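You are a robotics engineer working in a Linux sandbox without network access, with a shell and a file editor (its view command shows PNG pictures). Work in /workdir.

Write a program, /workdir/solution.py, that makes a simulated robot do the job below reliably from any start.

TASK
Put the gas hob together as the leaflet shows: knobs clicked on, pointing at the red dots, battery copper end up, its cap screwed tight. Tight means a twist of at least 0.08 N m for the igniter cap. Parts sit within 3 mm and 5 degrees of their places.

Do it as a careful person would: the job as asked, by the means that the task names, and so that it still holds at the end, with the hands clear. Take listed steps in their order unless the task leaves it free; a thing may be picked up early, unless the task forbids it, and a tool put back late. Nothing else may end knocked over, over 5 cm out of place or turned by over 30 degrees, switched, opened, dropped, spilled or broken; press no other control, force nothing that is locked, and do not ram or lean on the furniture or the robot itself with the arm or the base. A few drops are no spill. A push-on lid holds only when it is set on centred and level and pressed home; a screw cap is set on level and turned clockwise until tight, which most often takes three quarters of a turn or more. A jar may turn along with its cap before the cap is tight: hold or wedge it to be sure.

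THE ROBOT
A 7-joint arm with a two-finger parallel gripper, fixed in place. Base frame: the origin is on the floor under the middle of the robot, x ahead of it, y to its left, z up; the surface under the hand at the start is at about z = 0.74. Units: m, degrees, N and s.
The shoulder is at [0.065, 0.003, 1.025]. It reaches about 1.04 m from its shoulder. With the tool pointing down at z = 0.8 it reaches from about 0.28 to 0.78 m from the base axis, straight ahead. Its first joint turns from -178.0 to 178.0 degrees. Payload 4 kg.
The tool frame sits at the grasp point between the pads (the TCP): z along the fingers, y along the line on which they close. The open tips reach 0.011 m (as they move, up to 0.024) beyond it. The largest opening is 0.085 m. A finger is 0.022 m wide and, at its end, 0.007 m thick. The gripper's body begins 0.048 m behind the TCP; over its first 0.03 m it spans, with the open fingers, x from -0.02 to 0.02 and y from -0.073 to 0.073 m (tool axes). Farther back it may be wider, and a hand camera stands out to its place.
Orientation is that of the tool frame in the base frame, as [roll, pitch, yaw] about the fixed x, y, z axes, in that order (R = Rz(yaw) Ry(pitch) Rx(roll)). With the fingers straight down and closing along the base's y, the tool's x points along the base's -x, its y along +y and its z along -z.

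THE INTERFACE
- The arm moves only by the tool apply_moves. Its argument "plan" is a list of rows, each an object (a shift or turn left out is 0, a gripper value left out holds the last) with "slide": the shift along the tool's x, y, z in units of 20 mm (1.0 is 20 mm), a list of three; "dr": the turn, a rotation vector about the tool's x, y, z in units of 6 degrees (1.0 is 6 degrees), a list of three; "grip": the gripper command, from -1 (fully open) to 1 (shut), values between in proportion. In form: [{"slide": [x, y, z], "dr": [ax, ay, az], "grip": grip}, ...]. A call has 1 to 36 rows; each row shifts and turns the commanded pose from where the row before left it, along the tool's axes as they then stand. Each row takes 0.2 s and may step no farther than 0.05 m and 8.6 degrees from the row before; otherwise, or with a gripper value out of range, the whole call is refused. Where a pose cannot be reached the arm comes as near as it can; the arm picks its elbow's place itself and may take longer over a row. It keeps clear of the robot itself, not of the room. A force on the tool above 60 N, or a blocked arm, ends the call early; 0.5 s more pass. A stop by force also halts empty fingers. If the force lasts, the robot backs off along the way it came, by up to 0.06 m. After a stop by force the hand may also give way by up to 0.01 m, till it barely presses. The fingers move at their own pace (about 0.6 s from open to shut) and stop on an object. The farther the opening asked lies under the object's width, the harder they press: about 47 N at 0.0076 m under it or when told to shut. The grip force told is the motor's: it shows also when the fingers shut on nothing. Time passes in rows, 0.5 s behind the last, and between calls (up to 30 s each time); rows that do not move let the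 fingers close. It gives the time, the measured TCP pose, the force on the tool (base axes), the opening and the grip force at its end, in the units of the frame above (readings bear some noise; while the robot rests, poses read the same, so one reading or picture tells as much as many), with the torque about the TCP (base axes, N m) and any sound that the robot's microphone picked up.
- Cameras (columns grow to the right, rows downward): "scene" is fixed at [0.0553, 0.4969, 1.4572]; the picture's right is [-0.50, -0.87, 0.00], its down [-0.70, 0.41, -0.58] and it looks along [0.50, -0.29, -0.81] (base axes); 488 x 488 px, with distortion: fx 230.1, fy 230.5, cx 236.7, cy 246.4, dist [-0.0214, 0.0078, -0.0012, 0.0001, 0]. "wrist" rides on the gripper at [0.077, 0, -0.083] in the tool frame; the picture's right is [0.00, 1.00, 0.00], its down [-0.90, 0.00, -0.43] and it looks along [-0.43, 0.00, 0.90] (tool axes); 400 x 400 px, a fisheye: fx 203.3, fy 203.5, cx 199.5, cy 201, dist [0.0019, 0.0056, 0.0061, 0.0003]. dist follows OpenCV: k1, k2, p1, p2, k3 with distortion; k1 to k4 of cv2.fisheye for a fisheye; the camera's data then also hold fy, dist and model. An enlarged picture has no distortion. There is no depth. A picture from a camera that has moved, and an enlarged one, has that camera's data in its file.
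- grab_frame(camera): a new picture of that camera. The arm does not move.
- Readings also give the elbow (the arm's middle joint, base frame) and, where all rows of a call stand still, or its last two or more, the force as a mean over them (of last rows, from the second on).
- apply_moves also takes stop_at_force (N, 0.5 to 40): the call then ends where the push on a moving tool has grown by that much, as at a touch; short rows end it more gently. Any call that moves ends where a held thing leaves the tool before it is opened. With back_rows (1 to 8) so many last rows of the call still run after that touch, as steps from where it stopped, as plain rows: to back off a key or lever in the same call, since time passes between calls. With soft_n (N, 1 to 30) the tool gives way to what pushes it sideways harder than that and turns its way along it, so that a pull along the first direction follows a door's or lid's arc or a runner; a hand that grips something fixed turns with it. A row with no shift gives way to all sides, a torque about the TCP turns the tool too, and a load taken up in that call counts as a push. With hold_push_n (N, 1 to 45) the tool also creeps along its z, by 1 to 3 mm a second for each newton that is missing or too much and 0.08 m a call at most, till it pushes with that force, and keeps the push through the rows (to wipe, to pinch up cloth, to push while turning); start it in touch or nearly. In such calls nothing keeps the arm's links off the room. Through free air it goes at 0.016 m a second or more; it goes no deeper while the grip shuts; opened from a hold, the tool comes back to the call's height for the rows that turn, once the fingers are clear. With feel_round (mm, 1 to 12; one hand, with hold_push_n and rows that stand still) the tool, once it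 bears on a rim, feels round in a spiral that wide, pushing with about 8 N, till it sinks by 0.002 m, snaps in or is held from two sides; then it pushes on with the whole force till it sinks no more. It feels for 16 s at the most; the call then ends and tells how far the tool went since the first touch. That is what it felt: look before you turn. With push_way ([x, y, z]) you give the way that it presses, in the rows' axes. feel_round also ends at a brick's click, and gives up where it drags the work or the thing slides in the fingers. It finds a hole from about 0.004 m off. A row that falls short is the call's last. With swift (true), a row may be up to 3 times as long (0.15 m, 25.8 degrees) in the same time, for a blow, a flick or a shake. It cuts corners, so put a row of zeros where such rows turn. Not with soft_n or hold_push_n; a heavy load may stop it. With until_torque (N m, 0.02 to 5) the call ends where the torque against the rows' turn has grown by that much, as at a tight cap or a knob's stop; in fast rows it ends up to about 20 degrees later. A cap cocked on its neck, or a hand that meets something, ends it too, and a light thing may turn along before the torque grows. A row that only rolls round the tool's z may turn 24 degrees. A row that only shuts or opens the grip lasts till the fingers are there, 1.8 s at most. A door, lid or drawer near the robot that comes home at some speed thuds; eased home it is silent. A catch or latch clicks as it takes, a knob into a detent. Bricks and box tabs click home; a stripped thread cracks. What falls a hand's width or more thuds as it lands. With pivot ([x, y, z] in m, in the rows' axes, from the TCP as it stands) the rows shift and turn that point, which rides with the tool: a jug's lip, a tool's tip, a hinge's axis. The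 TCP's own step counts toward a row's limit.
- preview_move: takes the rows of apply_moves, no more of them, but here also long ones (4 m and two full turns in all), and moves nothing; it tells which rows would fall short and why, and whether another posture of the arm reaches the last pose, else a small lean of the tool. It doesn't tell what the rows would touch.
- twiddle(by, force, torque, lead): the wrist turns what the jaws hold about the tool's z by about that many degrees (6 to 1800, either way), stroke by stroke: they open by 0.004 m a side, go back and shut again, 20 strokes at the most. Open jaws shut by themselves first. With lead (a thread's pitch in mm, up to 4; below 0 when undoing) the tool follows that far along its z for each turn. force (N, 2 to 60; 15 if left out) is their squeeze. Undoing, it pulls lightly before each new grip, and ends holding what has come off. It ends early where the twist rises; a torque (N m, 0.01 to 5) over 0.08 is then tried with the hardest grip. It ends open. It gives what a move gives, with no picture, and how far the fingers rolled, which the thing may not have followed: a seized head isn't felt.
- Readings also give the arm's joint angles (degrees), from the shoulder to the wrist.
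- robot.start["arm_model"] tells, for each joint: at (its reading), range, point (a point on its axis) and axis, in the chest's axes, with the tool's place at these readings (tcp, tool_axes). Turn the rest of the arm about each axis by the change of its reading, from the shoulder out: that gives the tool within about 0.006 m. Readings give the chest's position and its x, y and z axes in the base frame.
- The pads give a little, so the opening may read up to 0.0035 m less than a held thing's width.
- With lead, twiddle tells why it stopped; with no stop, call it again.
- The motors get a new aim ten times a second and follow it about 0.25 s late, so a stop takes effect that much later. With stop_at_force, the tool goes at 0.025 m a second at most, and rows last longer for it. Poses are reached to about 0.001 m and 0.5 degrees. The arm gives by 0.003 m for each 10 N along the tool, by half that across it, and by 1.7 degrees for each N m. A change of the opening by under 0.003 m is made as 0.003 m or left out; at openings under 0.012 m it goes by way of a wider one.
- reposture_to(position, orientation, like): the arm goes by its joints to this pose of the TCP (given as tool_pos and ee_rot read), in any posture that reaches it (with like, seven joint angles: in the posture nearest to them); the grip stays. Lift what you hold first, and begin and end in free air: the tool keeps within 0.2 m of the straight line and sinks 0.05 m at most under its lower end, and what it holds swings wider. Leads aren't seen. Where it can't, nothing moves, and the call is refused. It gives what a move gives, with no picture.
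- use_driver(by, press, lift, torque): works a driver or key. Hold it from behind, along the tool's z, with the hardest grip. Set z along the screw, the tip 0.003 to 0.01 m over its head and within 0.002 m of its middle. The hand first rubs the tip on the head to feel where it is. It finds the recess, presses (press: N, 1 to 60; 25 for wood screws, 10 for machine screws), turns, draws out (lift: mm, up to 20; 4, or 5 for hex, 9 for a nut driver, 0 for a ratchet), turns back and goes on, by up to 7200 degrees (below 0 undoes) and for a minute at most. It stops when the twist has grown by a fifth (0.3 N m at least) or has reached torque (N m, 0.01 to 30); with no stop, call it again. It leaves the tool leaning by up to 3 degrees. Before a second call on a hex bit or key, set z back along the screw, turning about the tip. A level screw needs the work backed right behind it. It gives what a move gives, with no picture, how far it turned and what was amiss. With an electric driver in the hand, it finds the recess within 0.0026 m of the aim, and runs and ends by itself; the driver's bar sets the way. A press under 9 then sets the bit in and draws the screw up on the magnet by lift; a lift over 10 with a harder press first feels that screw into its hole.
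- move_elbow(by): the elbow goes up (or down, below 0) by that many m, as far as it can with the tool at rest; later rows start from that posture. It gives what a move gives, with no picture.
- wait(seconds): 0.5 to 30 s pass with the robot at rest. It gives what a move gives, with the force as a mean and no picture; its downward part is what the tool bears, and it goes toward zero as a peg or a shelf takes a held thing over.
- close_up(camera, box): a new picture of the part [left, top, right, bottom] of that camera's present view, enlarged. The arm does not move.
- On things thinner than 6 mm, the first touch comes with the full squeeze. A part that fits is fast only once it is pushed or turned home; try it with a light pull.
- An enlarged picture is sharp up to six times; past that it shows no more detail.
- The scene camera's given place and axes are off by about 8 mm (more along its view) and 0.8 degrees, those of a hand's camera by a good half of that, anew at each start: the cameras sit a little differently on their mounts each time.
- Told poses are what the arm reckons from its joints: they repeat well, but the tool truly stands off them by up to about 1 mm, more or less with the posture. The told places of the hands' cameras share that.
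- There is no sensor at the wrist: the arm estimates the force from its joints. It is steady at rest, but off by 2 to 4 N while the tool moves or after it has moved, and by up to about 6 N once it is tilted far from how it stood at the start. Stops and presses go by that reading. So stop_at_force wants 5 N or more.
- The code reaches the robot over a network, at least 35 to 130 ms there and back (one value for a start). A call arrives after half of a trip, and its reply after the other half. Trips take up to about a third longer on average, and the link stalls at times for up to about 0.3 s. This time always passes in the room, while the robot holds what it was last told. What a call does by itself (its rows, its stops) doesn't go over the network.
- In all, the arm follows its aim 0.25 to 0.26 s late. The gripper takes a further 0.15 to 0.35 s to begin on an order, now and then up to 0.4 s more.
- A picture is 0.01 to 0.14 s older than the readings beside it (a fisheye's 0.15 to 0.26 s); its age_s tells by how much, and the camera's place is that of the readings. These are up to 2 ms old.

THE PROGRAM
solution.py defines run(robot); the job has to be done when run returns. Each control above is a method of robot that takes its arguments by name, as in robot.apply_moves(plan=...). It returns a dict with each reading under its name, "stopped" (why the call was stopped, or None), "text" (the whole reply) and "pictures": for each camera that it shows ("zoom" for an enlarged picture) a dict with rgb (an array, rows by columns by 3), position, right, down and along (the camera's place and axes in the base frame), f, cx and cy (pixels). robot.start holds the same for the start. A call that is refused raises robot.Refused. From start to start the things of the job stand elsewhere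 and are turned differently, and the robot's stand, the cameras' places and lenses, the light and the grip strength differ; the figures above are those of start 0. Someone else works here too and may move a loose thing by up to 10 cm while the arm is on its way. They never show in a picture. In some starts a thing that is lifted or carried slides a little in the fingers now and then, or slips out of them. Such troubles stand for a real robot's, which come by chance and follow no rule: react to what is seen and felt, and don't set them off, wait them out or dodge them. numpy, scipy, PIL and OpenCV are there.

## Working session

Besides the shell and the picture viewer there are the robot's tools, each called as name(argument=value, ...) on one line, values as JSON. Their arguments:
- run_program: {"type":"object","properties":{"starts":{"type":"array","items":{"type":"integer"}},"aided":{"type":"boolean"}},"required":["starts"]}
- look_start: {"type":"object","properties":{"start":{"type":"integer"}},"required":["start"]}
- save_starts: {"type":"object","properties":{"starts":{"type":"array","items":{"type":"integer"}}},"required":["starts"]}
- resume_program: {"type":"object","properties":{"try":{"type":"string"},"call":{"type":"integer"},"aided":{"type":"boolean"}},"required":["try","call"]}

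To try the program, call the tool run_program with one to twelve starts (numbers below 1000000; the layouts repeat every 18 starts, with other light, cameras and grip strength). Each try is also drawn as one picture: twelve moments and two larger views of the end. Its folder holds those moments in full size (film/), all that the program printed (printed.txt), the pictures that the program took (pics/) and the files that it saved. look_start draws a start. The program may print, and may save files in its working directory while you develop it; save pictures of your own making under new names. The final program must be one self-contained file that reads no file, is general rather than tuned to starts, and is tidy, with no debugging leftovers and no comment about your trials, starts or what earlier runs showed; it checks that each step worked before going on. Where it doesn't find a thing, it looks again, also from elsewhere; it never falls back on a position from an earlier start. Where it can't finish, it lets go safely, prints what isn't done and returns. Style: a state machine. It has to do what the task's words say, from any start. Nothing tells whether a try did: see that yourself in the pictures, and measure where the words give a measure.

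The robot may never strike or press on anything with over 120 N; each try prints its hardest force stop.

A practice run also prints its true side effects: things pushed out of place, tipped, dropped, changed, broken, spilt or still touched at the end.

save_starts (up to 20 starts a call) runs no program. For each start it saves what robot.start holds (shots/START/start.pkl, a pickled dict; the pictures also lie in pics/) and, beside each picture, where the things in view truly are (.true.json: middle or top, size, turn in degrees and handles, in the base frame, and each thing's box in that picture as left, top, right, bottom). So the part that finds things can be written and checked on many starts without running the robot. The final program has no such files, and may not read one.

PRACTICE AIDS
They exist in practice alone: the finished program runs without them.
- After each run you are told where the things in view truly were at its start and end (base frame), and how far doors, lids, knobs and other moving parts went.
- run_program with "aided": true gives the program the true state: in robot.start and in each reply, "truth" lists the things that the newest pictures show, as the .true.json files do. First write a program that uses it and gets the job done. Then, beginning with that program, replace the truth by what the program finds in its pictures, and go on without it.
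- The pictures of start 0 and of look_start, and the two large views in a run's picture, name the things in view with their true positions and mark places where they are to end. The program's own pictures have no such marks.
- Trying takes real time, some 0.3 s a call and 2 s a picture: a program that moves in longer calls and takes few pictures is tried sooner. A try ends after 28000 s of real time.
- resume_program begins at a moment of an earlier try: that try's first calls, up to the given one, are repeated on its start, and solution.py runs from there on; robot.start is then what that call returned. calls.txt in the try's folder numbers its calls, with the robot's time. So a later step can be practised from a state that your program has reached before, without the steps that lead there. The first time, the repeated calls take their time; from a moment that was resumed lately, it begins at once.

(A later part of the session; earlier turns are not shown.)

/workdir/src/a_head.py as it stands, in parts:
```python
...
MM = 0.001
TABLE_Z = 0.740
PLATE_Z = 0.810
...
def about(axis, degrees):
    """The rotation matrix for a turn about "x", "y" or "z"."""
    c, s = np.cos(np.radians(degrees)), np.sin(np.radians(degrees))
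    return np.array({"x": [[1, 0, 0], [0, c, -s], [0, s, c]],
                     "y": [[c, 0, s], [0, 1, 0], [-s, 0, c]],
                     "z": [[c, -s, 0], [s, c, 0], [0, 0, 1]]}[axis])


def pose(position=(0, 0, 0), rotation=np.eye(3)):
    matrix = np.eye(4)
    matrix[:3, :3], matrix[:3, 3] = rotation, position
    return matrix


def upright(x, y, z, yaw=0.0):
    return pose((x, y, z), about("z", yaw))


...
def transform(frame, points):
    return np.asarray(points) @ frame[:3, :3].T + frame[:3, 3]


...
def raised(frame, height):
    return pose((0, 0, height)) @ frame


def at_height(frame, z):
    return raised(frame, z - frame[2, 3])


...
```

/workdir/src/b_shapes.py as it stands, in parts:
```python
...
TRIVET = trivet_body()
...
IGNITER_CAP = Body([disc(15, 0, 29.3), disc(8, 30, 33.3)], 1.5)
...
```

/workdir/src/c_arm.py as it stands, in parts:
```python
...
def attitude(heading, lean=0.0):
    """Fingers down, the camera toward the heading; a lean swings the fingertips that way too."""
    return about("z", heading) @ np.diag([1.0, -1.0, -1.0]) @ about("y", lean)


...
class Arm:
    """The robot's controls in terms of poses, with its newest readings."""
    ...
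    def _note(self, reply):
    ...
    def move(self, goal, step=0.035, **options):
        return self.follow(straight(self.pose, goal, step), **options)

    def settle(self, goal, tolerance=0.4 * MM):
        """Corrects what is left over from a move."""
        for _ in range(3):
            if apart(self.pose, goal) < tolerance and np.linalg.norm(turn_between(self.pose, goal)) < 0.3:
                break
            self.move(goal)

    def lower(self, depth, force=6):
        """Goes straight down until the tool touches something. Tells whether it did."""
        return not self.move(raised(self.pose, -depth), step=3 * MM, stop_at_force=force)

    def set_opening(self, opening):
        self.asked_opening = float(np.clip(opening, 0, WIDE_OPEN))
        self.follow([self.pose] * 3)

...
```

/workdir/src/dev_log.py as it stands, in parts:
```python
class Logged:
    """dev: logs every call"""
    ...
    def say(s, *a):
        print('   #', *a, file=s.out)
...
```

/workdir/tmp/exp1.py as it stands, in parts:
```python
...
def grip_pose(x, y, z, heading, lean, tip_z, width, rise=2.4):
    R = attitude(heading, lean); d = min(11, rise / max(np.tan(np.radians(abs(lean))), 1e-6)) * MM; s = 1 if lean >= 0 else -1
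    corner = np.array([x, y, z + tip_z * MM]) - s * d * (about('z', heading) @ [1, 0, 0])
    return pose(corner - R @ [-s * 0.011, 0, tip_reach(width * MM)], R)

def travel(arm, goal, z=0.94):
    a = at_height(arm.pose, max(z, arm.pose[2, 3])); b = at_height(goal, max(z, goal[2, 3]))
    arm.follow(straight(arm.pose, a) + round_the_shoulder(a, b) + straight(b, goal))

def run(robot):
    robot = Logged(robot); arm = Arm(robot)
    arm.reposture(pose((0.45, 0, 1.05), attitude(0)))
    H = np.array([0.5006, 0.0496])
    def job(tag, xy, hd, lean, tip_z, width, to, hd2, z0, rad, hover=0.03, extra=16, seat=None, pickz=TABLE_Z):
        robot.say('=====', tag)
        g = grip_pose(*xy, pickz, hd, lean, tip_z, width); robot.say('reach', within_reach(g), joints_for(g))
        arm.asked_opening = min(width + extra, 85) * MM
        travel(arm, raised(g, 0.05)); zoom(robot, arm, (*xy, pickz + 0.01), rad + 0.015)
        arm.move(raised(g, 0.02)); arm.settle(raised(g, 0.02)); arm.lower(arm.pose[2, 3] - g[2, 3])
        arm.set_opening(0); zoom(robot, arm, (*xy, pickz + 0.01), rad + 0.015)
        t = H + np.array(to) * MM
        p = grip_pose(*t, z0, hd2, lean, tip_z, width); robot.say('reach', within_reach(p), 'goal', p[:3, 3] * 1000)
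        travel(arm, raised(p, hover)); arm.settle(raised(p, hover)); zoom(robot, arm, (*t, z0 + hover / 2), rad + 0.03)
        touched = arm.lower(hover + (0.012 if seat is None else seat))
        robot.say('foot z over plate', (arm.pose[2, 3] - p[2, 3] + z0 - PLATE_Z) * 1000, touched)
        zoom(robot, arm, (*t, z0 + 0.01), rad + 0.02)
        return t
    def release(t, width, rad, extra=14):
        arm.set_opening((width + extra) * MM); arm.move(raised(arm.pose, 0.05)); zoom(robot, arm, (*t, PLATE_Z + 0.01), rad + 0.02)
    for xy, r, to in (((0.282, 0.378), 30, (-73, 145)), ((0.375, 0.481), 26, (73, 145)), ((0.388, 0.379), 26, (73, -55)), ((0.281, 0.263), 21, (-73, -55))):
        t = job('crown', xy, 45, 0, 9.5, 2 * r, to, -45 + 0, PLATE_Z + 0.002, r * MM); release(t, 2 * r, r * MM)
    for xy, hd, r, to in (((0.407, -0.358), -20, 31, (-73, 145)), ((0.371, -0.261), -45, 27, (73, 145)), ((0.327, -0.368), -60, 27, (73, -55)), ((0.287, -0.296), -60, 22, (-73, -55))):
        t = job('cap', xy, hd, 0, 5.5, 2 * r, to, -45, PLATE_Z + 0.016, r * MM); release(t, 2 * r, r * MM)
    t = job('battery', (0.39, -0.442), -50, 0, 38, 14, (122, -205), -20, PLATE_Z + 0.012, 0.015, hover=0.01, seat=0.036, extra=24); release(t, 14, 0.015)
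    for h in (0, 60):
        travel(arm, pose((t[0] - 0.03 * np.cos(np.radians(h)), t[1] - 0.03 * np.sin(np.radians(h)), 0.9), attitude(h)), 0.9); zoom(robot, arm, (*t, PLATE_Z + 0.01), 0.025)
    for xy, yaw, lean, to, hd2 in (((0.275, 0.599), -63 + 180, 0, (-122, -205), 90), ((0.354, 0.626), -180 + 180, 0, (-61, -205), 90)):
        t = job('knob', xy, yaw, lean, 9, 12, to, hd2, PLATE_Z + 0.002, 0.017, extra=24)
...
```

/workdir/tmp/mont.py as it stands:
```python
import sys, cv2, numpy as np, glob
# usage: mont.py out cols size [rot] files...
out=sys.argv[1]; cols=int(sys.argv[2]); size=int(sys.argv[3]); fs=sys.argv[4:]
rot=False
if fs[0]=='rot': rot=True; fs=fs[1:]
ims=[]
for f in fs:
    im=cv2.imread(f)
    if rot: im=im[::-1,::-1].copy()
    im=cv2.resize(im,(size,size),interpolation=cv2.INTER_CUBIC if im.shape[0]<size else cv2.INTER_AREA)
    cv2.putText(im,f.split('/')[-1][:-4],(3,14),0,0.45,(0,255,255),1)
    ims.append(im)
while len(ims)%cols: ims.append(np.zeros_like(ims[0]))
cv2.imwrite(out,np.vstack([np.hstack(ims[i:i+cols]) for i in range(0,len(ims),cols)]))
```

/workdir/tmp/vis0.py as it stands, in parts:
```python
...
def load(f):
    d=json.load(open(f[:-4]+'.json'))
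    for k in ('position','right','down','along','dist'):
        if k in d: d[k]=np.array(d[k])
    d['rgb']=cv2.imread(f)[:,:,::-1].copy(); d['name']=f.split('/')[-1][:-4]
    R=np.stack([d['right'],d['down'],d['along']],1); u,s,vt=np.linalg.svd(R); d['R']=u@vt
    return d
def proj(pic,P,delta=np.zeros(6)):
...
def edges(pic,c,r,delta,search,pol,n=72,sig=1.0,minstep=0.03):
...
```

View /workdir/tmp/m.png

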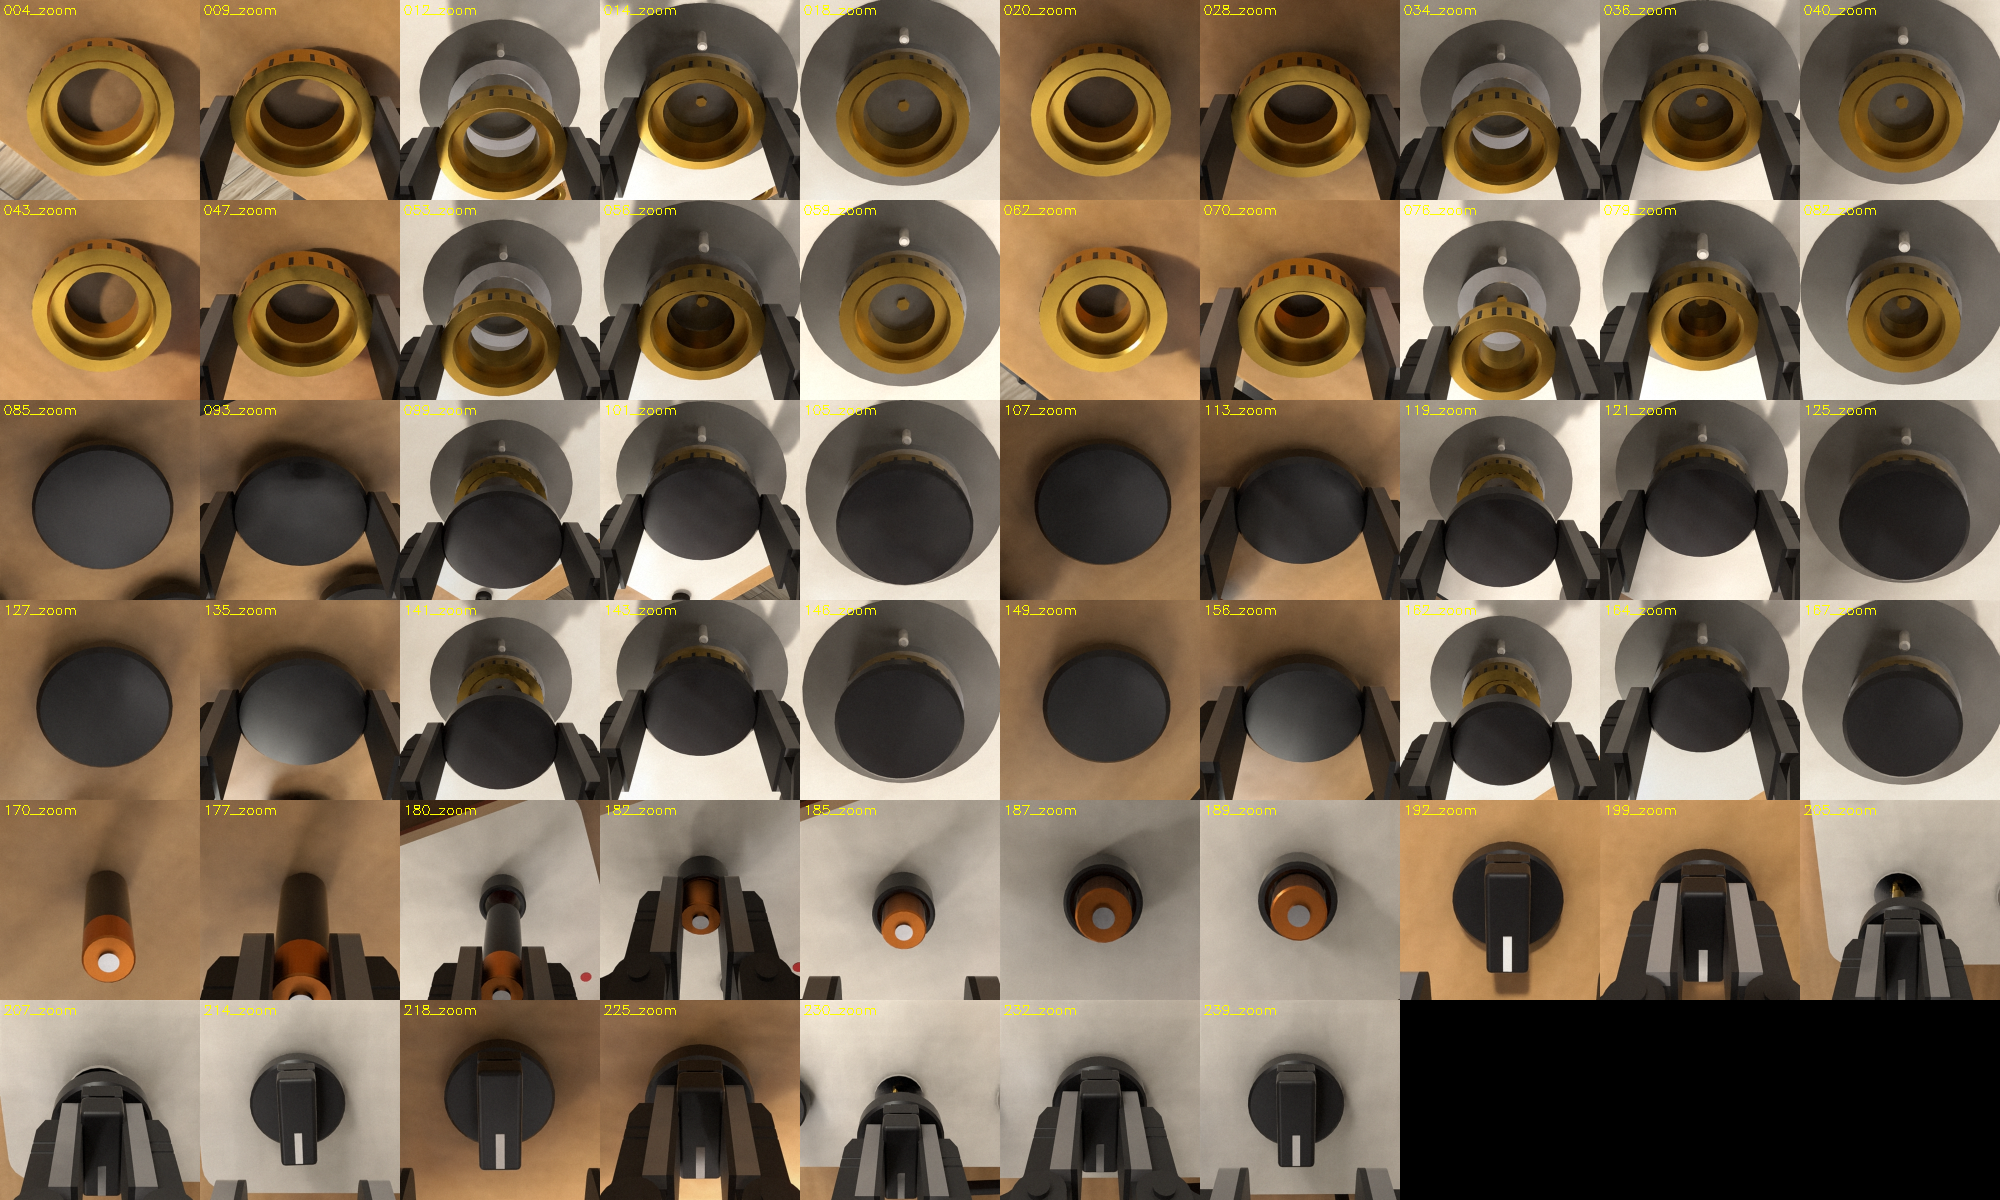

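```bash
cd /workdir
tail -32 runs/010_start0/solution.py | cut -c1-200; python3 -c "
import json
for n in ('073','078','083'):
    d=json.load(open(f'runs/010_start0/pics/{n}_zoom.json')); print(d)
"; ls start0/pics
```

```text
    def zoom(s,P,rad):
        P=np.array(P); uv=project(s.cam(),[P+rad*np.array([np.cos(t),np.sin(t),0]) for t in np.arange(0,6.28,0.4)])
        lo=uv.min(0); hi=uv.max(0); c=(lo+hi)/2; h=max((hi-lo).max()/2,33)
        return s.pic([int(v) for v in np.clip([*(c-h),*(c+h)],0,400)])
def project(pic,P):
    P=np.atleast_2d(P)-pic['position']
    c=np.stack([P@pic['right'],P@pic['down'],P@pic['along']],1)
    if pic.get('model')=='fisheye':
        r=np.hypot(c[:,0],c[:,1]); th=np.arctan2(r,c[:,2]); k=pic['dist']
        td=th*(1+k[0]*th**2+k[1]*th**4+k[2]*th**6+k[3]*th**8)
        s=td/np.maximum(r,1e-9)
        return np.stack([pic['f']*c[:,0]*s+pic['cx'],pic['fy']*c[:,1]*s+pic['cy']],1)
    return np.stack([pic['f']*c[:,0]/c[:,2]+pic['cx'],pic['f']*c[:,1]/c[:,2]+pic['cy']],1)
def run(robot):
    a=Arm(robot); a.show=lambda *k:None
    a.post([0.45,0,1.08],att(0))
    def around(P,rad,views):
        P=np.array(P)
        for h,l,off,z in views:
            R=att(h,l); u=rz(h)[:,0]
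            a.go([a.p[0],a.p[1],max(a.p[2],0.9)],a.R)
            q=P+u*off; a.go([q[0],q[1],max(0.9,P[2]+z)],R); a.go(q+[0,0,z],R); a.zoom(P,rad)
    V=lambda hs:[(hs[0],0,-0.05,0.1)]+[(h,-15,0.04,0.07) for h in hs]
    around([0.282,0.378,0.749],0.04,V((50,-130+10,130)))
    around([0.354,0.626,0.751],0.028,[(60,0,-0.05,0.1),(-30,-15,0.04,0.07),(-100,-15,0.04,0.06)])
    around([0.47,0.333,0.76],0.03,[(0,0,-0.05,0.12),(180-30,-15,0.04,0.09),(90,0,0.0,0.1)])
    a.go([0.4,0.3,0.95],att(0)); a.go([0.4,-0.3,0.95],att(-40))
    around([0.327,-0.368,0.747],0.04,[(-50,0,-0.05,0.1),(-130,-20,0.06,0.05)])
    around([0.484,-0.545,0.746],0.06,[(-140,-20,0.06,0.05)])
    around([0.585,-0.49,0.757],0.03,[(-40,0,-0.05,0.1),(-130,-15,0.04,0.07),(-130,0,0.0,0.07),(-180,0,0.0,0.07)])
    a.go([0.5,-0.33,1.0],att(0)); a.go([0.56,-0.33,0.98],att(0))
    for P in ([0.54,-0.39,0.78],[0.54,-0.28,0.78],[0.69,-0.39,0.78],[0.69,-0.28,0.78]): a.zoom(P,0.09)
{'position': [0.6057, -0.5079, 0.9401], 'right': [-0.6444, -0.7646, 0.001], 'down': [-0.69, 0.5821, 0.43], 'along': [-0.3293, 0.2765, -0.9029], 'f': 1076.7, 'cx': 205.9, 'cy': 554.0, 'age_s': 0.233}
{'position': [0.5289, -0.5868, 0.9362], 'right': [-0.9705, 0.2362, -0.0486], 'down': [0.1644, 0.7953, 0.5836], 'along': [0.1764, 0.5584, -0.8106], 'f': 1176.6, 'cx': 337.4, 'cy': 328.2, 'age_s': 0.242}
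{'position': [0.5363, -0.5489, 0.9098], 'right': [-0.7685, 0.6398, 0.0009], 'down': [0.5786, 0.6944, 0.4279], 'along': [0.2731, 0.3294, -0.9039], 'f': 1124.4, 'cx': 202.6, 'cy': 191.3, 'age_s': 0.254}
000_scene.json
000_scene.png
000_wrist.json
000_wrist.png
```

```bash
cd /workdir && cat > tmp/q1.py <<'E'
exec(open('src/a_head.py').read()+open('src/b_shapes.py').read())
import sys; sys.path.insert(0,'tmp'); from vis0 import load,proj,ortho
d0=np.load('tmp/d0.npy')
def best(f,body,xy,yaws):
    p=load(f); g=cv2.GaussianBlur(p['rgb'].astype(np.float32),(0,0),1.5)
    m=np.sqrt((cv2.Sobel(g,5,1,0)**2+cv2.Sobel(g,5,0,1)**2).sum(2)); m=np.minimum(m,40)
    E=body.edges[body.edges[:,2]>body.height-0.005]; out=[]
    for yaw in yaws:
        for dx in np.arange(-6,6,.5):
            for dy in np.arange(-6,6,.5):
                uv=proj(p,transform(upright(xy[0]+dx*MM,xy[1]+dy*MM,.74,yaw),E),d0).astype(np.float32)
                out.append((cv2.remap(m,uv[None,:,0],uv[None,:,1],1).mean(),xy[0]+dx*MM,xy[1]+dy*MM,yaw))
    print(max(out))
best('runs/010_start0/pics/083_zoom.png',IGNITER_CAP,(0.585,-0.49),[0])
best('runs/010_start0/pics/073_zoom.png',IGNITER_CAP,(0.585,-0.49),[0])
best('runs/010_start0/pics/068_zoom.png',TRIVET,(0.484,-0.545),range(0,60,1))
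E
python3 tmp/q1.py
```

```text
(np.float32(35.568974), np.float64(0.585), np.float64(-0.4905), 0)
(np.float32(39.674095), np.float64(0.584), np.float64(-0.4905), 0)
(np.float32(37.6126), np.float64(0.482), np.float64(-0.546), 40)
```

```bash
cd /workdir && python3 - <<'E'
s=open('tmp/exp1.py').read()
head=s[:s.index('def run(robot)')]
body=s[s.index("    H = np.array"):s.index("    for xy, r, to in")]
new='''
    xy=(0.5845,-0.4905)
    t = job('igniter', xy, -43, 0, 16, 30, (122, -205), -20, PLATE_Z + 0.027, 0.02, hover=0.01, seat=0.026, extra=20)
    for i in range(3):
        r = robot.twiddle(by=540, force=20, torque=0.15, lead=2); arm._note(r); robot.say(r['text'][:600])
        if r['stopped']: break
    arm.set_opening(0.05); release(t, 30, 0.02)
    # grate, diagonal
    robot.say('==== grate')
    g = grip_pose(0.611, 0.427, TABLE_Z, 43, 0, 28, 28); arm.asked_opening = 0.05
    travel(arm, raised(g, 0.06)); robot.close_up(camera='wrist', box=[0,0,400,400]); robot.close_up(camera='wrist', box=[60,20,340,300])
    arm.move(raised(g, 0.025)); arm.lower(arm.pose[2,3]-g[2,3]); arm.set_opening(0); robot.close_up(camera='wrist', box=[60,20,340,300])
    arm.move(raised(arm.pose,0.03)); robot.wait(seconds=1)
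    p = grip_pose(H[0], H[1]+0.145, PLATE_Z, 45, 0, 28, 28); robot.say('goal', p[:3,3]*1000)
    travel(arm, raised(p,0.03)); arm.settle(raised(p,0.03)); robot.close_up(camera='wrist', box=[0,0,400,400]); robot.close_up(camera='wrist', box=[60,20,340,300]); robot.grab_frame(camera='wrist')
    arm.lower(0.04); robot.say('foot', (arm.pose[2,3]-p[2,3])*1000); robot.grab_frame(camera='wrist')
    arm.set_opening(0.05); arm.move(raised(arm.pose,0.08)); robot.grab_frame(camera='wrist')
    # grate, bar, leaned
    robot.say('==== grate 2')
    c = np.array([0.611,-0.332]) + (about('z',3)@[-0.02,0,0])[:2]
    g = grip_pose(*c, TABLE_Z, 3, 20, 29, 6, rise=3); arm.asked_opening = 0.035
    travel(arm, raised(g, 0.06), 0.96); robot.close_up(camera='wrist', box=[0,0,400,400]); robot.close_up(camera='wrist', box=[60,20,340,300])
    arm.move(raised(g, 0.025)); arm.lower(arm.pose[2,3]-g[2,3]); arm.set_opening(0); robot.close_up(camera='wrist', box=[60,20,340,300])
    arm.move(raised(arm.pose,0.03)); robot.wait(seconds=1)
    p = grip_pose(H[0]-0.02, H[1]-0.055, PLATE_Z, 0, 20, 29, 6, rise=3); robot.say('goal', p[:3,3]*1000)
    arm.move(at_height(arm.pose,0.93)); arm.move(at_height(p,0.93)); arm.move(raised(p,0.03)); arm.settle(raised(p,0.03)); robot.close_up(camera='wrist', box=[0,0,400,400]); robot.close_up(camera='wrist', box=[60,20,340,300]); robot.grab_frame(camera='wrist')
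    arm.lower(0.04); robot.say('foot', (arm.pose[2,3]-p[2,3])*1000); robot.grab_frame(camera='wrist')
    arm.set_opening(0.035); arm.move(raised(arm.pose,0.08)); robot.grab_frame(camera='wrist')
    # trivet: closing axis through the gaps at 70 -> heading -20
    t = job('trivet', (0.483,-0.5455), -20, 10, 3, 56, (-73,-55), -30, PLATE_Z+0.037, 0.05, hover=0.02, extra=9); release(t, 56, 0.05, extra=8)
    travel(arm, pose((0.45, 0.0, 1.0), attitude(0))); robot.grab_frame(camera='wrist')
'''
open('tmp/exp2.py','w').write(head+"def run(robot):\n    robot = Logged(robot); arm = Arm(robot)\n"+body+new)
E
cat src/a_head.py src/b_shapes.py src/c_arm.py src/dev_log.py tmp/exp2.py > solution.py
```

```text
(no output)
```

resume_program(try="012_start0", call=208)

```text
start 0: the program ran to its end; ended at 516 s after 86 calls; force stops 0; side effects: none; picture: runs/013_start0/film.png
truly, at the start (base frame, m): large burner crown middle [0.282, 0.378, 0.749], turned 8.0 degrees; large burner cap middle [0.407, -0.358, 0.747], turned -2.0 degrees; medium burner crown middle [0.375, 0.481, 0.749], turned 31.0 degrees; medium burner cap middle [0.371, -0.261, 0.747], turned 2.0 degrees; small burner crown middle [0.281, 0.263, 0.749], turned -128.0 degrees; small burner cap middle [0.287, -0.296, 0.747], turned -7.0 degrees; medium burner crown middle [0.388, 0.379, 0.749], turned -96.0 degrees; medium burner cap middle [0.327, -0.368, 0.747], turned -99.0 degrees; pan grate middle [0.611, 0.427, 0.761], turned -92.0 degrees; pan grate middle [0.611, -0.332, 0.761], turned -87.0 degrees; coffee pot trivet middle [0.484, -0.545, 0.746], turned -70.0 degrees; igniter battery middle [0.39, -0.442, 0.765], turned 93.0 degrees; hob knob middle [0.275,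 0.599, 0.751], turned -63.0 degrees; hob knob middle [0.354, 0.626, 0.751], turned -180.0 degrees; hob knob middle [0.537, 0.69, 0.751], turned -9.0 degrees; hob knob middle [0.599, 0.582, 0.751], turned 147.0 degrees
truly, at the end (base frame, m): large burner crown middle [0.427, 0.196, 0.821], turned -82.0 degrees; large burner cap middle [0.427, 0.196, 0.832], turned -26.0 degrees; medium burner crown middle [0.573, 0.196, 0.821], turned -56.0 degrees; medium burner cap middle [0.573, 0.196, 0.832], turned 1.0 degrees; small burner crown middle [0.427, -0.005, 0.821], turned 142.0 degrees; small burner cap middle [0.427, -0.006, 0.832], turned 6.0 degrees; medium burner crown middle [0.574, -0.004, 0.821], turned 173.0 degrees; medium burner cap middle [0.575, -0.004, 0.832], turned -84.0 degrees; pan grate middle [0.501, 0.195, 0.831], turned -90.0 degrees; pan grate middle [0.5, -0.004, 0.831], turned -90.0 degrees; coffee pot trivet middle [0.479, -0.56, 0.746], turned -71.0 degrees; hob knob middle [0.378, -0.155, 0.825], turned -88.0 degrees; hob knob middle [0.439, -0.155, 0.824], turned -90.0 degrees; hob knob middle [0.537, 0.69, 0.751], turned -9.0 degrees; hob knob middle [0.599, 0.582, 0.751], turned 147.0 degrees; igniter cap middle [0.622, -0.155, 0.828], turned -102.0 degrees
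```

```bash
cd /workdir && cat runs/013_start0/log.txt | sed 's/apply plan=//' | cut -c1-330 | grep -v "close_up\|grab_frame"; ls runs/013_start0/pics/*.png | wc -l;  python3 tmp/mont.py tmp/m.png 7 280 $(ls runs/013_start0/pics/*.png | grep -v 000_)
```

```text
   # ===== igniter
   # reach True [-43.0814  75.2148   0.      22.7751  -0.      82.0101   0.0814]
1 12 t302.8 [574.8, -473.8, 944.8] [179.9, -0.2, -42.8] F [3.0, 0.7, -1.8] M [-0.24, 0.42, -0.1] w 50.4 g 0.0 q [-43, 71, 12, 1, -12, 107, 0]  [('out of reach, approached as far as the arm can', 'row 8 (row 8: joint 4 at its end (1 is at the shoulder); short by 0.02 m and 0.0 degrees)')]
3 5 t304.5 [585.0, -490.3, 799.7] [180.0, -0.3, -42.8] F [2.2, -0.2, -1.3] M [-0.02, 0.09, -0.12] w 50.4 g 0.0 q [-41, 74, 12, 22, -12, 84, 3]  
4 1 t305.2 [584.4, -491.4, 799.4] [179.8, 0.2, -43.3] F [2.1, 0.8, -1.3] M [-0.19, 0.08, 0.07] w 50.4 g 0.0 q [-41, 75, 12, 20, -12, 86, 2]  
5 1 t306.0 [584.4, -490.0, 799.9] [-179.7, 0.1, -42.9] F [2.4, 0.4, -0.9] M [-0.13, 0.19, -0.06] w 50.4 g 0.0 q [-41, 74, 12, 21, -12, 85, 3]  
6 1 t306.7 [584.6, -490.9, 797.9] [179.7, 0.1, -42.9] F [1.6, 1.0, -0.9] M [-0.17, 0.13, 0.11] w 50.4 g 0.0 q [-41, 74, 12, 21, -11, 85, 3]  
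7 7 stop_at_force=6 t308.7 [584.4, -491.1, 779.0] [179.7, 0.1, -42.9] F [2.3, 0.4, -0.6] M [-0.12, 0.42, 0.15] w 50.4 g 0.1 q [-41, 75, 12, 23, -11, 83, 3]  
8 3 t310.2 [584.3, -491.0, 779.3] [179.7, 0.1, -42.9] F [1.7, -0.1, -1.1] M [0.04, 0.2, 0.16] w 30.0 g 46.3 q [-41, 75, 12, 23, -11, 83, 3]  
   # reach True goal [ 622.6    -155.4     876.1992]
10 18 t312.8 [582.2, -488.5, 896.2] [179.6, -0.5, -42.9] F [1.9, -1.1, -0.6] M [0.23, -0.03, -0.09] w 30.0 g 47.2 q [-43, 75, 17, 2, -16, 103, 0]  [('out of reach, approached as far as the arm can', 'row 4 (row 4: joint 4 at its end (1 is at the shoulder); short by 0.011 m and 0.0 degrees)')]
11 10 t315.9 [622.5, -155.7, 887.4] [-179.8, 0.0, -20.1] F [1.3, 0.0, -1.7] M [-0.01, 0.2, -0.01] w 30.0 g 46.9 q [-10, 45, 12, 69, -9, 67, 2]  
13 13 stop_at_force=6 t318.9 [622.4, -156.0, 860.8] [-179.8, 0.0, -20.2] F [1.8, 0.8, 0.7] M [-0.27, 0.18, 0.04] w 30.0 g 46.4 q [-10, 46, 11, 71, -9, 63, 2] stopped in row 12: the force on the tool changed by as much as was asked; the commanded pose now lies on the r [('stopped in row 12', "the force on the tool changed by as m
   # foot z over plate 11.600774341589348 True
15 twidd by=540 force=20 torque=0.15 lead=2 t355.1 [621.5, -155.6, 859.4] [-179.5, 0.4, 160.0] F [2.0, -0.3, -0.2] M [-0.15, 0.16, 0.2] w 44.5 g 0.1 q [7, 52, 47, 73, -38, 70, -159]  [('fingers rolled', 540.0), ('strokes', 4)]
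   # time_s: 355.1
tool_pos: [0.6215, -0.1556, 0.8594]
ee_rot: [-179.5, 0.4, 160.0]
ft_force: [2.0, -0.3, -0.2]
mean force: [1.88, -0.3, -0.14]
moment: [-0.15, 0.16, 0.2]
gripper_width: 0.0445
grasp_force: 0.1
joint angles: [7.4, 52.3, 47.1, 73.1, -37.7, 69.8, -159.4]
elbow: [0.3942, 0.0361, 1.279]
chest position: [-0.0001, -0.0001, 1.0249]
chest axes: [[1.0, 0.0, 0.0], [0.0, 1.0, 0.0], [0.0, 0.0, 1.0]]
fingers rolled: 540.0
strokes: 4
16 twidd by=540 force=20 torque=0.15 lead=2 t400.7 [621.6, -155.5, 857.3] [-179.8, 0.1, 159.6] F [2.6, 0.4, -0.5] M [-0.14, 0.22, 0.06] w 44.5 g 0.1 q [7, 52, 46, 73, -38, 70, -160]  [('fingers rolled', 540.0), ('strokes', 4)]
   # time_s: 400.7
tool_pos: [0.6216, -0.1555, 0.8573]
ee_rot: [-179.8, 0.1, 159.6]
ft_force: [2.6, 0.4, -0.5]
mean force: [2.51, 0.33, -0.46]
moment: [-0.14, 0.22, 0.06]
gripper_width: 0.0445
grasp_force: 0.1
joint angles: [6.9, 52.4, 46.4, 72.9, -37.5, 69.9, -159.8]
elbow: [0.394, 0.0329, 1.2779]
chest position: [-0.0001, -0.0001, 1.0249]
chest axes: [[1.0, 0.0, 0.0], [0.0, 1.0, 0.0], [0.0, 0.0, 1.0]]
fingers rolled: 540.0
strokes: 4
17 twidd by=540 force=20 torque=0.15 lead=2 t427.4 [620.8, -156.1, 857.3] [-180.0, -0.2, -144.7] F [3.3, -1.5, 0.2] M [0.14, 0.23, 0.01] w 44.5 g 0.0 q [1, 49, 34, 72, -27, 66, -111] the twist at the wrist rose to the torque asked for [('fingers rolled', 143.0), ('strokes', 3)]
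   # time_s: 427.4
tool_pos: [0.6208, -0.1561, 0.8573]
ee_rot: [-180.0, -0.2, -144.7]
ft_force: [3.3, -1.5, 0.2]
mean force: [3.44, -1.44, -0.04]
moment: [0.14, 0.23, 0.01]
gripper_width: 0.0445
grasp_force: 0.0
joint angles: [1.1, 49.2, 33.6, 72.5, -27.0, 66.1, -110.7]
elbow: [0.3811, 0.0, 1.2969]
chest position: [-0.0001, -0.0001, 1.0249]
chest axes: [[1.0, 0.0, 0.0], [0.0, 1.0, 0.0], [0.0, 0.0, 1.0]]
fingers rolled: 143.0
strokes: 3
stopped: the twist at the wrist rose to the torque asked for
18 3 t428.9 [620.8, -156.1, 857.3] [-180.0, -0.2, -144.7] F [3.3, -1.5, 0.2] M [0.13, 0.26, 0.02] w 50.4 g 0.1 q [1, 49, 34, 72, -27, 66, -111]  
19 3 t430.5 [620.8, -156.2, 857.3] [-180.0, -0.2, -144.7] F [3.3, -1.5, 0.2] M [0.13, 0.26, 0.01] w 44.5 g 0.1 q [1, 49, 34, 72, -27, 66, -111]  
20 2 t431.4 [620.3, -156.0, 908.4] [-179.9, -0.1, -144.7] F [1.9, 1.6, -0.9] M [-0.23, 0.09, -0.06] w 44.5 g 0.1 q [1, 46, 35, 69, -25, 73, -112]  
   # ==== grate
22 31 t438.4 [612.7, 427.0, 849.4] [-179.8, 0.2, 42.8] F [3.9, 0.4, 0.0] M [-0.11, 0.43, 0.19] w 50.4 g 0.0 q [38, 67, 0, 29, 0, 85, 5]  
25 1 t439.4 [610.7, 426.5, 815.9] [179.7, 0.1, 42.8] F [2.7, 0.0, 0.1] M [0.02, 0.32, 0.11] w 50.4 g 0.0 q [38, 67, 0, 34, 0, 79, 5]  
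26 9 stop_at_force=6 t441.8 [610.7, 426.8, 792.1] [179.7, 0.1, 42.8] F [3.1, 0.1, -0.7] M [-0.19, 0.27, 0.12] w 50.4 g 0.1 q [38, 69, 0, 35, 0, 76, 5]  
27 3 t443.5 [611.2, 426.3, 792.2] [179.6, 0.1, 42.9] F [4.0, -1.6, -0.8] M [-0.27, 0.32, 0.18] w 30.0 g 47.2 q [38, 69, 0, 35, 0, 76, 5]  
29 1 t444.3 [612.0, 427.7, 826.8] [179.7, -0.2, 42.8] F [3.3, -1.0, -4.4] M [0.15, 0.3, -0.02] w 30.0 g 46.9 q [38, 67, 0, 33, 0, 80, 5]  
30 wait seconds=1 t445.9 [611.1, 426.6, 821.9] [179.7, 0.1, 42.8] F [1.9, 0.9, -7.3] M [-0.17, 0.1, 0.11] w 30.0 g 47.1 q [38, 67, 0, 33, 0, 80, 5]  
   # goal [500.6    194.6    861.3424]
31 14 t449.4 [500.4, 193.0, 886.5] [179.9, 0.1, 45.0] F [2.6, 0.5, -7.8] M [-0.21, 0.13, 0.0] w 30.0 g 46.9 q [23, 32, -1, 93, 1, 54, 21]  
32 1 t450.2 [501.5, 194.9, 891.8] [179.9, 0.1, 45.1] F [2.2, 0.2, -7.8] M [-0.08, 0.11, -0.05] w 30.0 g 46.4 q [23, 32, -1, 92, 1, 55, 21]  
33 1 t451.1 [499.9, 194.3, 891.2] [-179.5, -0.2, 45.1] F [1.4, -0.1, -8.0] M [-0.13, 0.0, 0.08] w 30.0 g 47.4 q [23, 32, -1, 93, 0, 55, 22]  
34 1 t451.8 [500.8, 194.6, 890.8] [179.8, 0.3, 45.1] F [1.8, 0.0, -8.4] M [-0.25, 0.1, 0.14] w 30.0 g 47.0 q [24, 32, -1, 93, 1, 55, 21]  
38 14 stop_at_force=6 t455.0 [500.7, 194.2, 862.4] [179.7, 0.2, 45.1] F [0.9, 1.3, -5.6] M [-0.18, -0.11, 0.14] w 30.0 g 46.8 q [23, 35, -1, 95, 1, 51, 20] stopped in row 12: the force on the tool changed by as much as was asked; the commanded pose now lies on the r [('stopped in row 12', "the force on the tool changed by as muc
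   # foot 1.0575909763717029
40 3 t456.6 [500.7, 194.3, 862.4] [179.7, 0.2, 45.1] F [2.0, 1.4, -0.7] M [-0.35, 0.18, 0.04] w 49.6 g 0.1 q [23, 35, -1, 95, 1, 51, 21]  
41 3 t457.8 [500.1, 194.7, 943.1] [179.7, 0.1, 45.1] F [1.4, -1.0, -2.2] M [0.12, 0.08, -0.03] w 49.6 g 0.0 q [23, 29, -1, 88, 1, 63, 20]  
   # ==== grate 2
43 22 t462.8 [585.2, -333.4, 853.4] [-179.9, -19.9, 3.0] F [3.7, -0.1, -1.9] M [-0.08, 0.27, 0.03] w 34.7 g 0.0 q [-38, 43, 3, 84, -24, 41, 59]  
46 1 t463.8 [584.9, -333.6, 820.0] [180.0, -20.0, 3.0] F [2.2, -0.5, -3.0] M [0.06, 0.05, 0.15] w 34.7 g 0.1 q [-38, 46, 1, 85, -25, 36, 60]  
47 9 stop_at_force=6 t466.2 [585.6, -333.2, 795.2] [180.0, -20.0, 3.0] F [1.5, 0.6, -1.5] M [-0.22, -0.02, 0.14] w 34.7 g 0.0 q [-39, 48, 0, 86, -25, 33, 62]  
48 3 t467.9 [585.4, -333.3, 795.2] [180.0, -20.0, 3.0] F [0.6, 0.7, -1.6] M [-0.08, -0.38, 0.23] w 5.9 g 46.1 q [-39, 48, 0, 86, -25, 33, 62]  
50 1 t469.5 [584.8, -334.1, 825.4] [-179.8, -20.0, 2.9] F [3.0, 0.4, -8.9] M [-0.26, 0.5, -0.01] w 5.9 g 46.5 q [-38, 46, 1, 85, -24, 37, 60]  
51 wait seconds=1 t471.0 [586.1, -334.2, 826.0] [180.0, -20.1, 3.0] F [2.8, 0.1, -8.9] M [-0.17, 0.48, 0.13] w 5.9 g 46.4 q [-38, 45, 1, 85, -24, 37, 60]  
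   # goal [474.5716  -5.4    865.0788]
52 3 t472.4 [585.5, -332.9, 930.3] [180.0, -20.1, 3.0] F [1.7, 0.8, -6.8] M [-0.29, 0.24, 0.05] w 5.9 g 46.3 q [-36, 37, 6, 79, -22, 51, 55]  
53 10 t474.9 [474.4, -5.5, 930.6] [180.0, -19.9, 0.6] F [1.9, 2.4, -7.3] M [-0.31, 0.08, 0.02] w 5.9 g 46.2 q [6, 11, 9, 123, -6, 27, 8]  
54 2 t475.9 [474.1, -5.7, 894.8] [-179.8, -20.2, -0.7] F [2.6, 1.0, -9.0] M [-0.22, 0.37, 0.03] w 5.9 g 46.7 q [5, 15, 8, 126, -8, 19, 8]  
55 1 t476.6 [475.1, -5.2, 895.4] [179.9, -19.9, -0.1] F [3.9, 1.7, -9.4] M [-0.31, 0.52, -0.05] w 5.9 g 46.1 q [5, 15, 8, 126, -8, 19, 9]  
56 1 t477.4 [475.1, -5.3, 894.9] [179.9, -19.7, -0.1] F [4.2, 1.6, -9.7] M [-0.19, 0.45, 0.03] w 5.9 g 46.3 q [5, 15, 8, 126, -8, 20, 9]  
57 1 t478.1 [474.9, -6.3, 894.7] [-179.9, -20.1, 0.4] F [3.8, 1.5, -7.9] M [-0.29, 0.57, -0.09] w 5.9 g 46.5 q [4, 15, 7, 126, -9, 19, 10]  
61 14 stop_at_force=6 t481.3 [474.5, -5.9, 865.4] [180.0, -20.1, 0.3] F [2.9, 1.5, -6.2] M [-0.06, 0.33, 0.11] w 5.9 g 46.2 q [2, 19, 4, 128, -10, 12, 12] stopped in row 12: the force on the tool changed by as much as was asked; the commanded pose now lies on the r [('stopped in row 12', "the force on the tool changed by as much
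   # foot 0.32123168923214873
63 3 t483.5 [474.5, -6.0, 865.4] [180.0, -20.2, 0.3] F [3.0, 1.3, 0.0] M [-0.22, 0.24, -0.07] w 34.7 g 0.0 q [2, 19, 4, 128, -10, 12, 12]  
64 3 t485.4 [474.0, -6.0, 944.7] [180.0, -20.1, 0.3] F [2.7, 0.3, 0.0] M [-0.21, 0.19, 0.02] w 34.7 g 0.0 q [7, 9, 9, 121, -5, 29, 6]  
   # ===== trivet
   # reach True [-54.934   61.5417   0.      58.3211  -7.236   52.134   38.9797]
66 25 t491.4 [480.0, -544.7, 814.5] [-179.8, -10.3, -19.9] F [2.7, -0.2, 0.5] M [-0.12, 0.34, 0.03] w 64.7 g 0.1 q [-50, 58, 14, 57, -21, 59, 46]  
68 1 t493.0 [478.9, -543.8, 783.3] [179.7, -10.1, -20.3] F [1.5, 1.3, 0.2] M [-0.23, 0.23, -0.02] w 64.7 g 0.0 q [-49, 60, 14, 59, -21, 55, 46]  
69 1 t493.9 [479.9, -544.6, 785.0] [-179.7, -9.7, -19.9] F [0.6, 0.6, -0.4] M [-0.19, -0.08, 0.02] w 64.7 g 0.1 q [-50, 60, 13, 57, -21, 57, 46]  
70 1 t494.6 [480.1, -544.3, 784.9] [179.7, -10.2, -19.8] F [1.6, -0.4, -0.7] M [-0.05, 0.08, 0.05] w 64.7 g 0.0 q [-49, 60, 13, 59, -21, 55, 47]  
71 1 t495.4 [479.3, -544.0, 783.8] [-179.8, -10.3, -20.4] F [1.3, 0.5, -1.3] M [-0.1, 0.05, 0.09] w 64.7 g 0.1 q [-50, 60, 13, 59, -21, 55, 46]  
72 7 stop_at_force=6 t497.5 [479.4, -544.7, 770.1] [-179.9, -10.2, -20.3] F [2.1, 0.0, 1.1] M [-0.08, 0.27, 0.08] w 64.7 g 0.3 q [-50, 61, 13, 59, -21, 54, 47] stopped in row 7: the force on the tool changed by as much as was asked; the commanded pose now lies on the ro [('stopped in row 7', "the force on the tool changed by as 
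73 3 t499.8 [482.5, -543.6, 776.6] [-179.6, -10.4, -20.1] F [4.4, 1.8, 7.4] M [0.01, 0.19, 0.1] w 0.0 g 37.2 q [-50, 61, 13, 58, -21, 55, 46]  
   # reach True goal [424.5061  -3.6137 871.2231]
75 27 t501.0 [479.2, -543.8, 843.5] [-179.7, -10.0, -20.3] F [1.9, 1.2, 1.0] M [-0.29, 0.26, 0.1] w 0.0 g 37.3 q [-50, 56, 14, 55, -20, 63, 44] stopped in row 3: the held thing left the tool; the commanded pose is now the measured one [('stopped in row 3', 'the held thing left the tool; the commanded pose is now the measured one
76 16 t504.7 [423.7, -3.0, 891.8] [-180.0, -10.1, -30.0] F [3.2, 1.4, -0.9] M [-0.3, 0.19, 0.14] w 0.0 g 36.9 q [26, 16, 27, 124, -3, 33, -28]  
77 1 t505.5 [425.0, -4.1, 891.5] [-179.9, -9.9, -30.0] F [3.4, 1.2, -1.2] M [-0.3, 0.25, 0.18] w 0.0 g 37.2 q [25, 16, 26, 124, -4, 33, -27]  
78 1 t506.2 [425.0, -4.1, 891.4] [-179.9, -9.9, -30.0] F [3.4, 1.2, -1.3] M [-0.28, 0.24, 0.18] w 0.0 g 37.1 q [25, 16, 26, 124, -4, 33, -27]  
80 11 stop_at_force=6 t509.1 [424.9, -4.0, 864.0] [-179.9, -9.9, -30.0] F [2.9, 0.3, 1.1] M [-0.26, 0.29, -0.01] w 0.0 g 37.2 q [23, 19, 24, 126, -6, 28, -25] stopped in row 11: the force on the tool changed by as much as was asked; the commanded pose now lies on the r [('stopped in row 11', "the force on the tool changed by as 
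   # foot z over plate 29.77691148832151 True
82 3 t511.6 [425.2, -3.8, 867.0] [-179.8, -10.1, -30.2] F [1.9, 0.4, 4.4] M [0.0, 0.2, 0.04] w 63.3 g 0.5 q [24, 19, 25, 126, -6, 28, -26]  
83 2 t513.9 [425.2, -3.0, 914.1] [-179.8, -10.0, -30.2] F [3.1, 0.4, -1.4] M [-0.07, 0.29, -0.04] w 64.7 g 0.0 q [27, 13, 27, 122, -2, 38, -30]  
85 7 t515.9 [449.7, 0.2, 999.5] [180.0, -0.1, 0.3] F [0.9, 0.6, -1.2] M [-0.2, 0.04, 0.03] w 64.7 g 0.1 q [17, 14, 22, 100, -6, 67, 7]  
27
```

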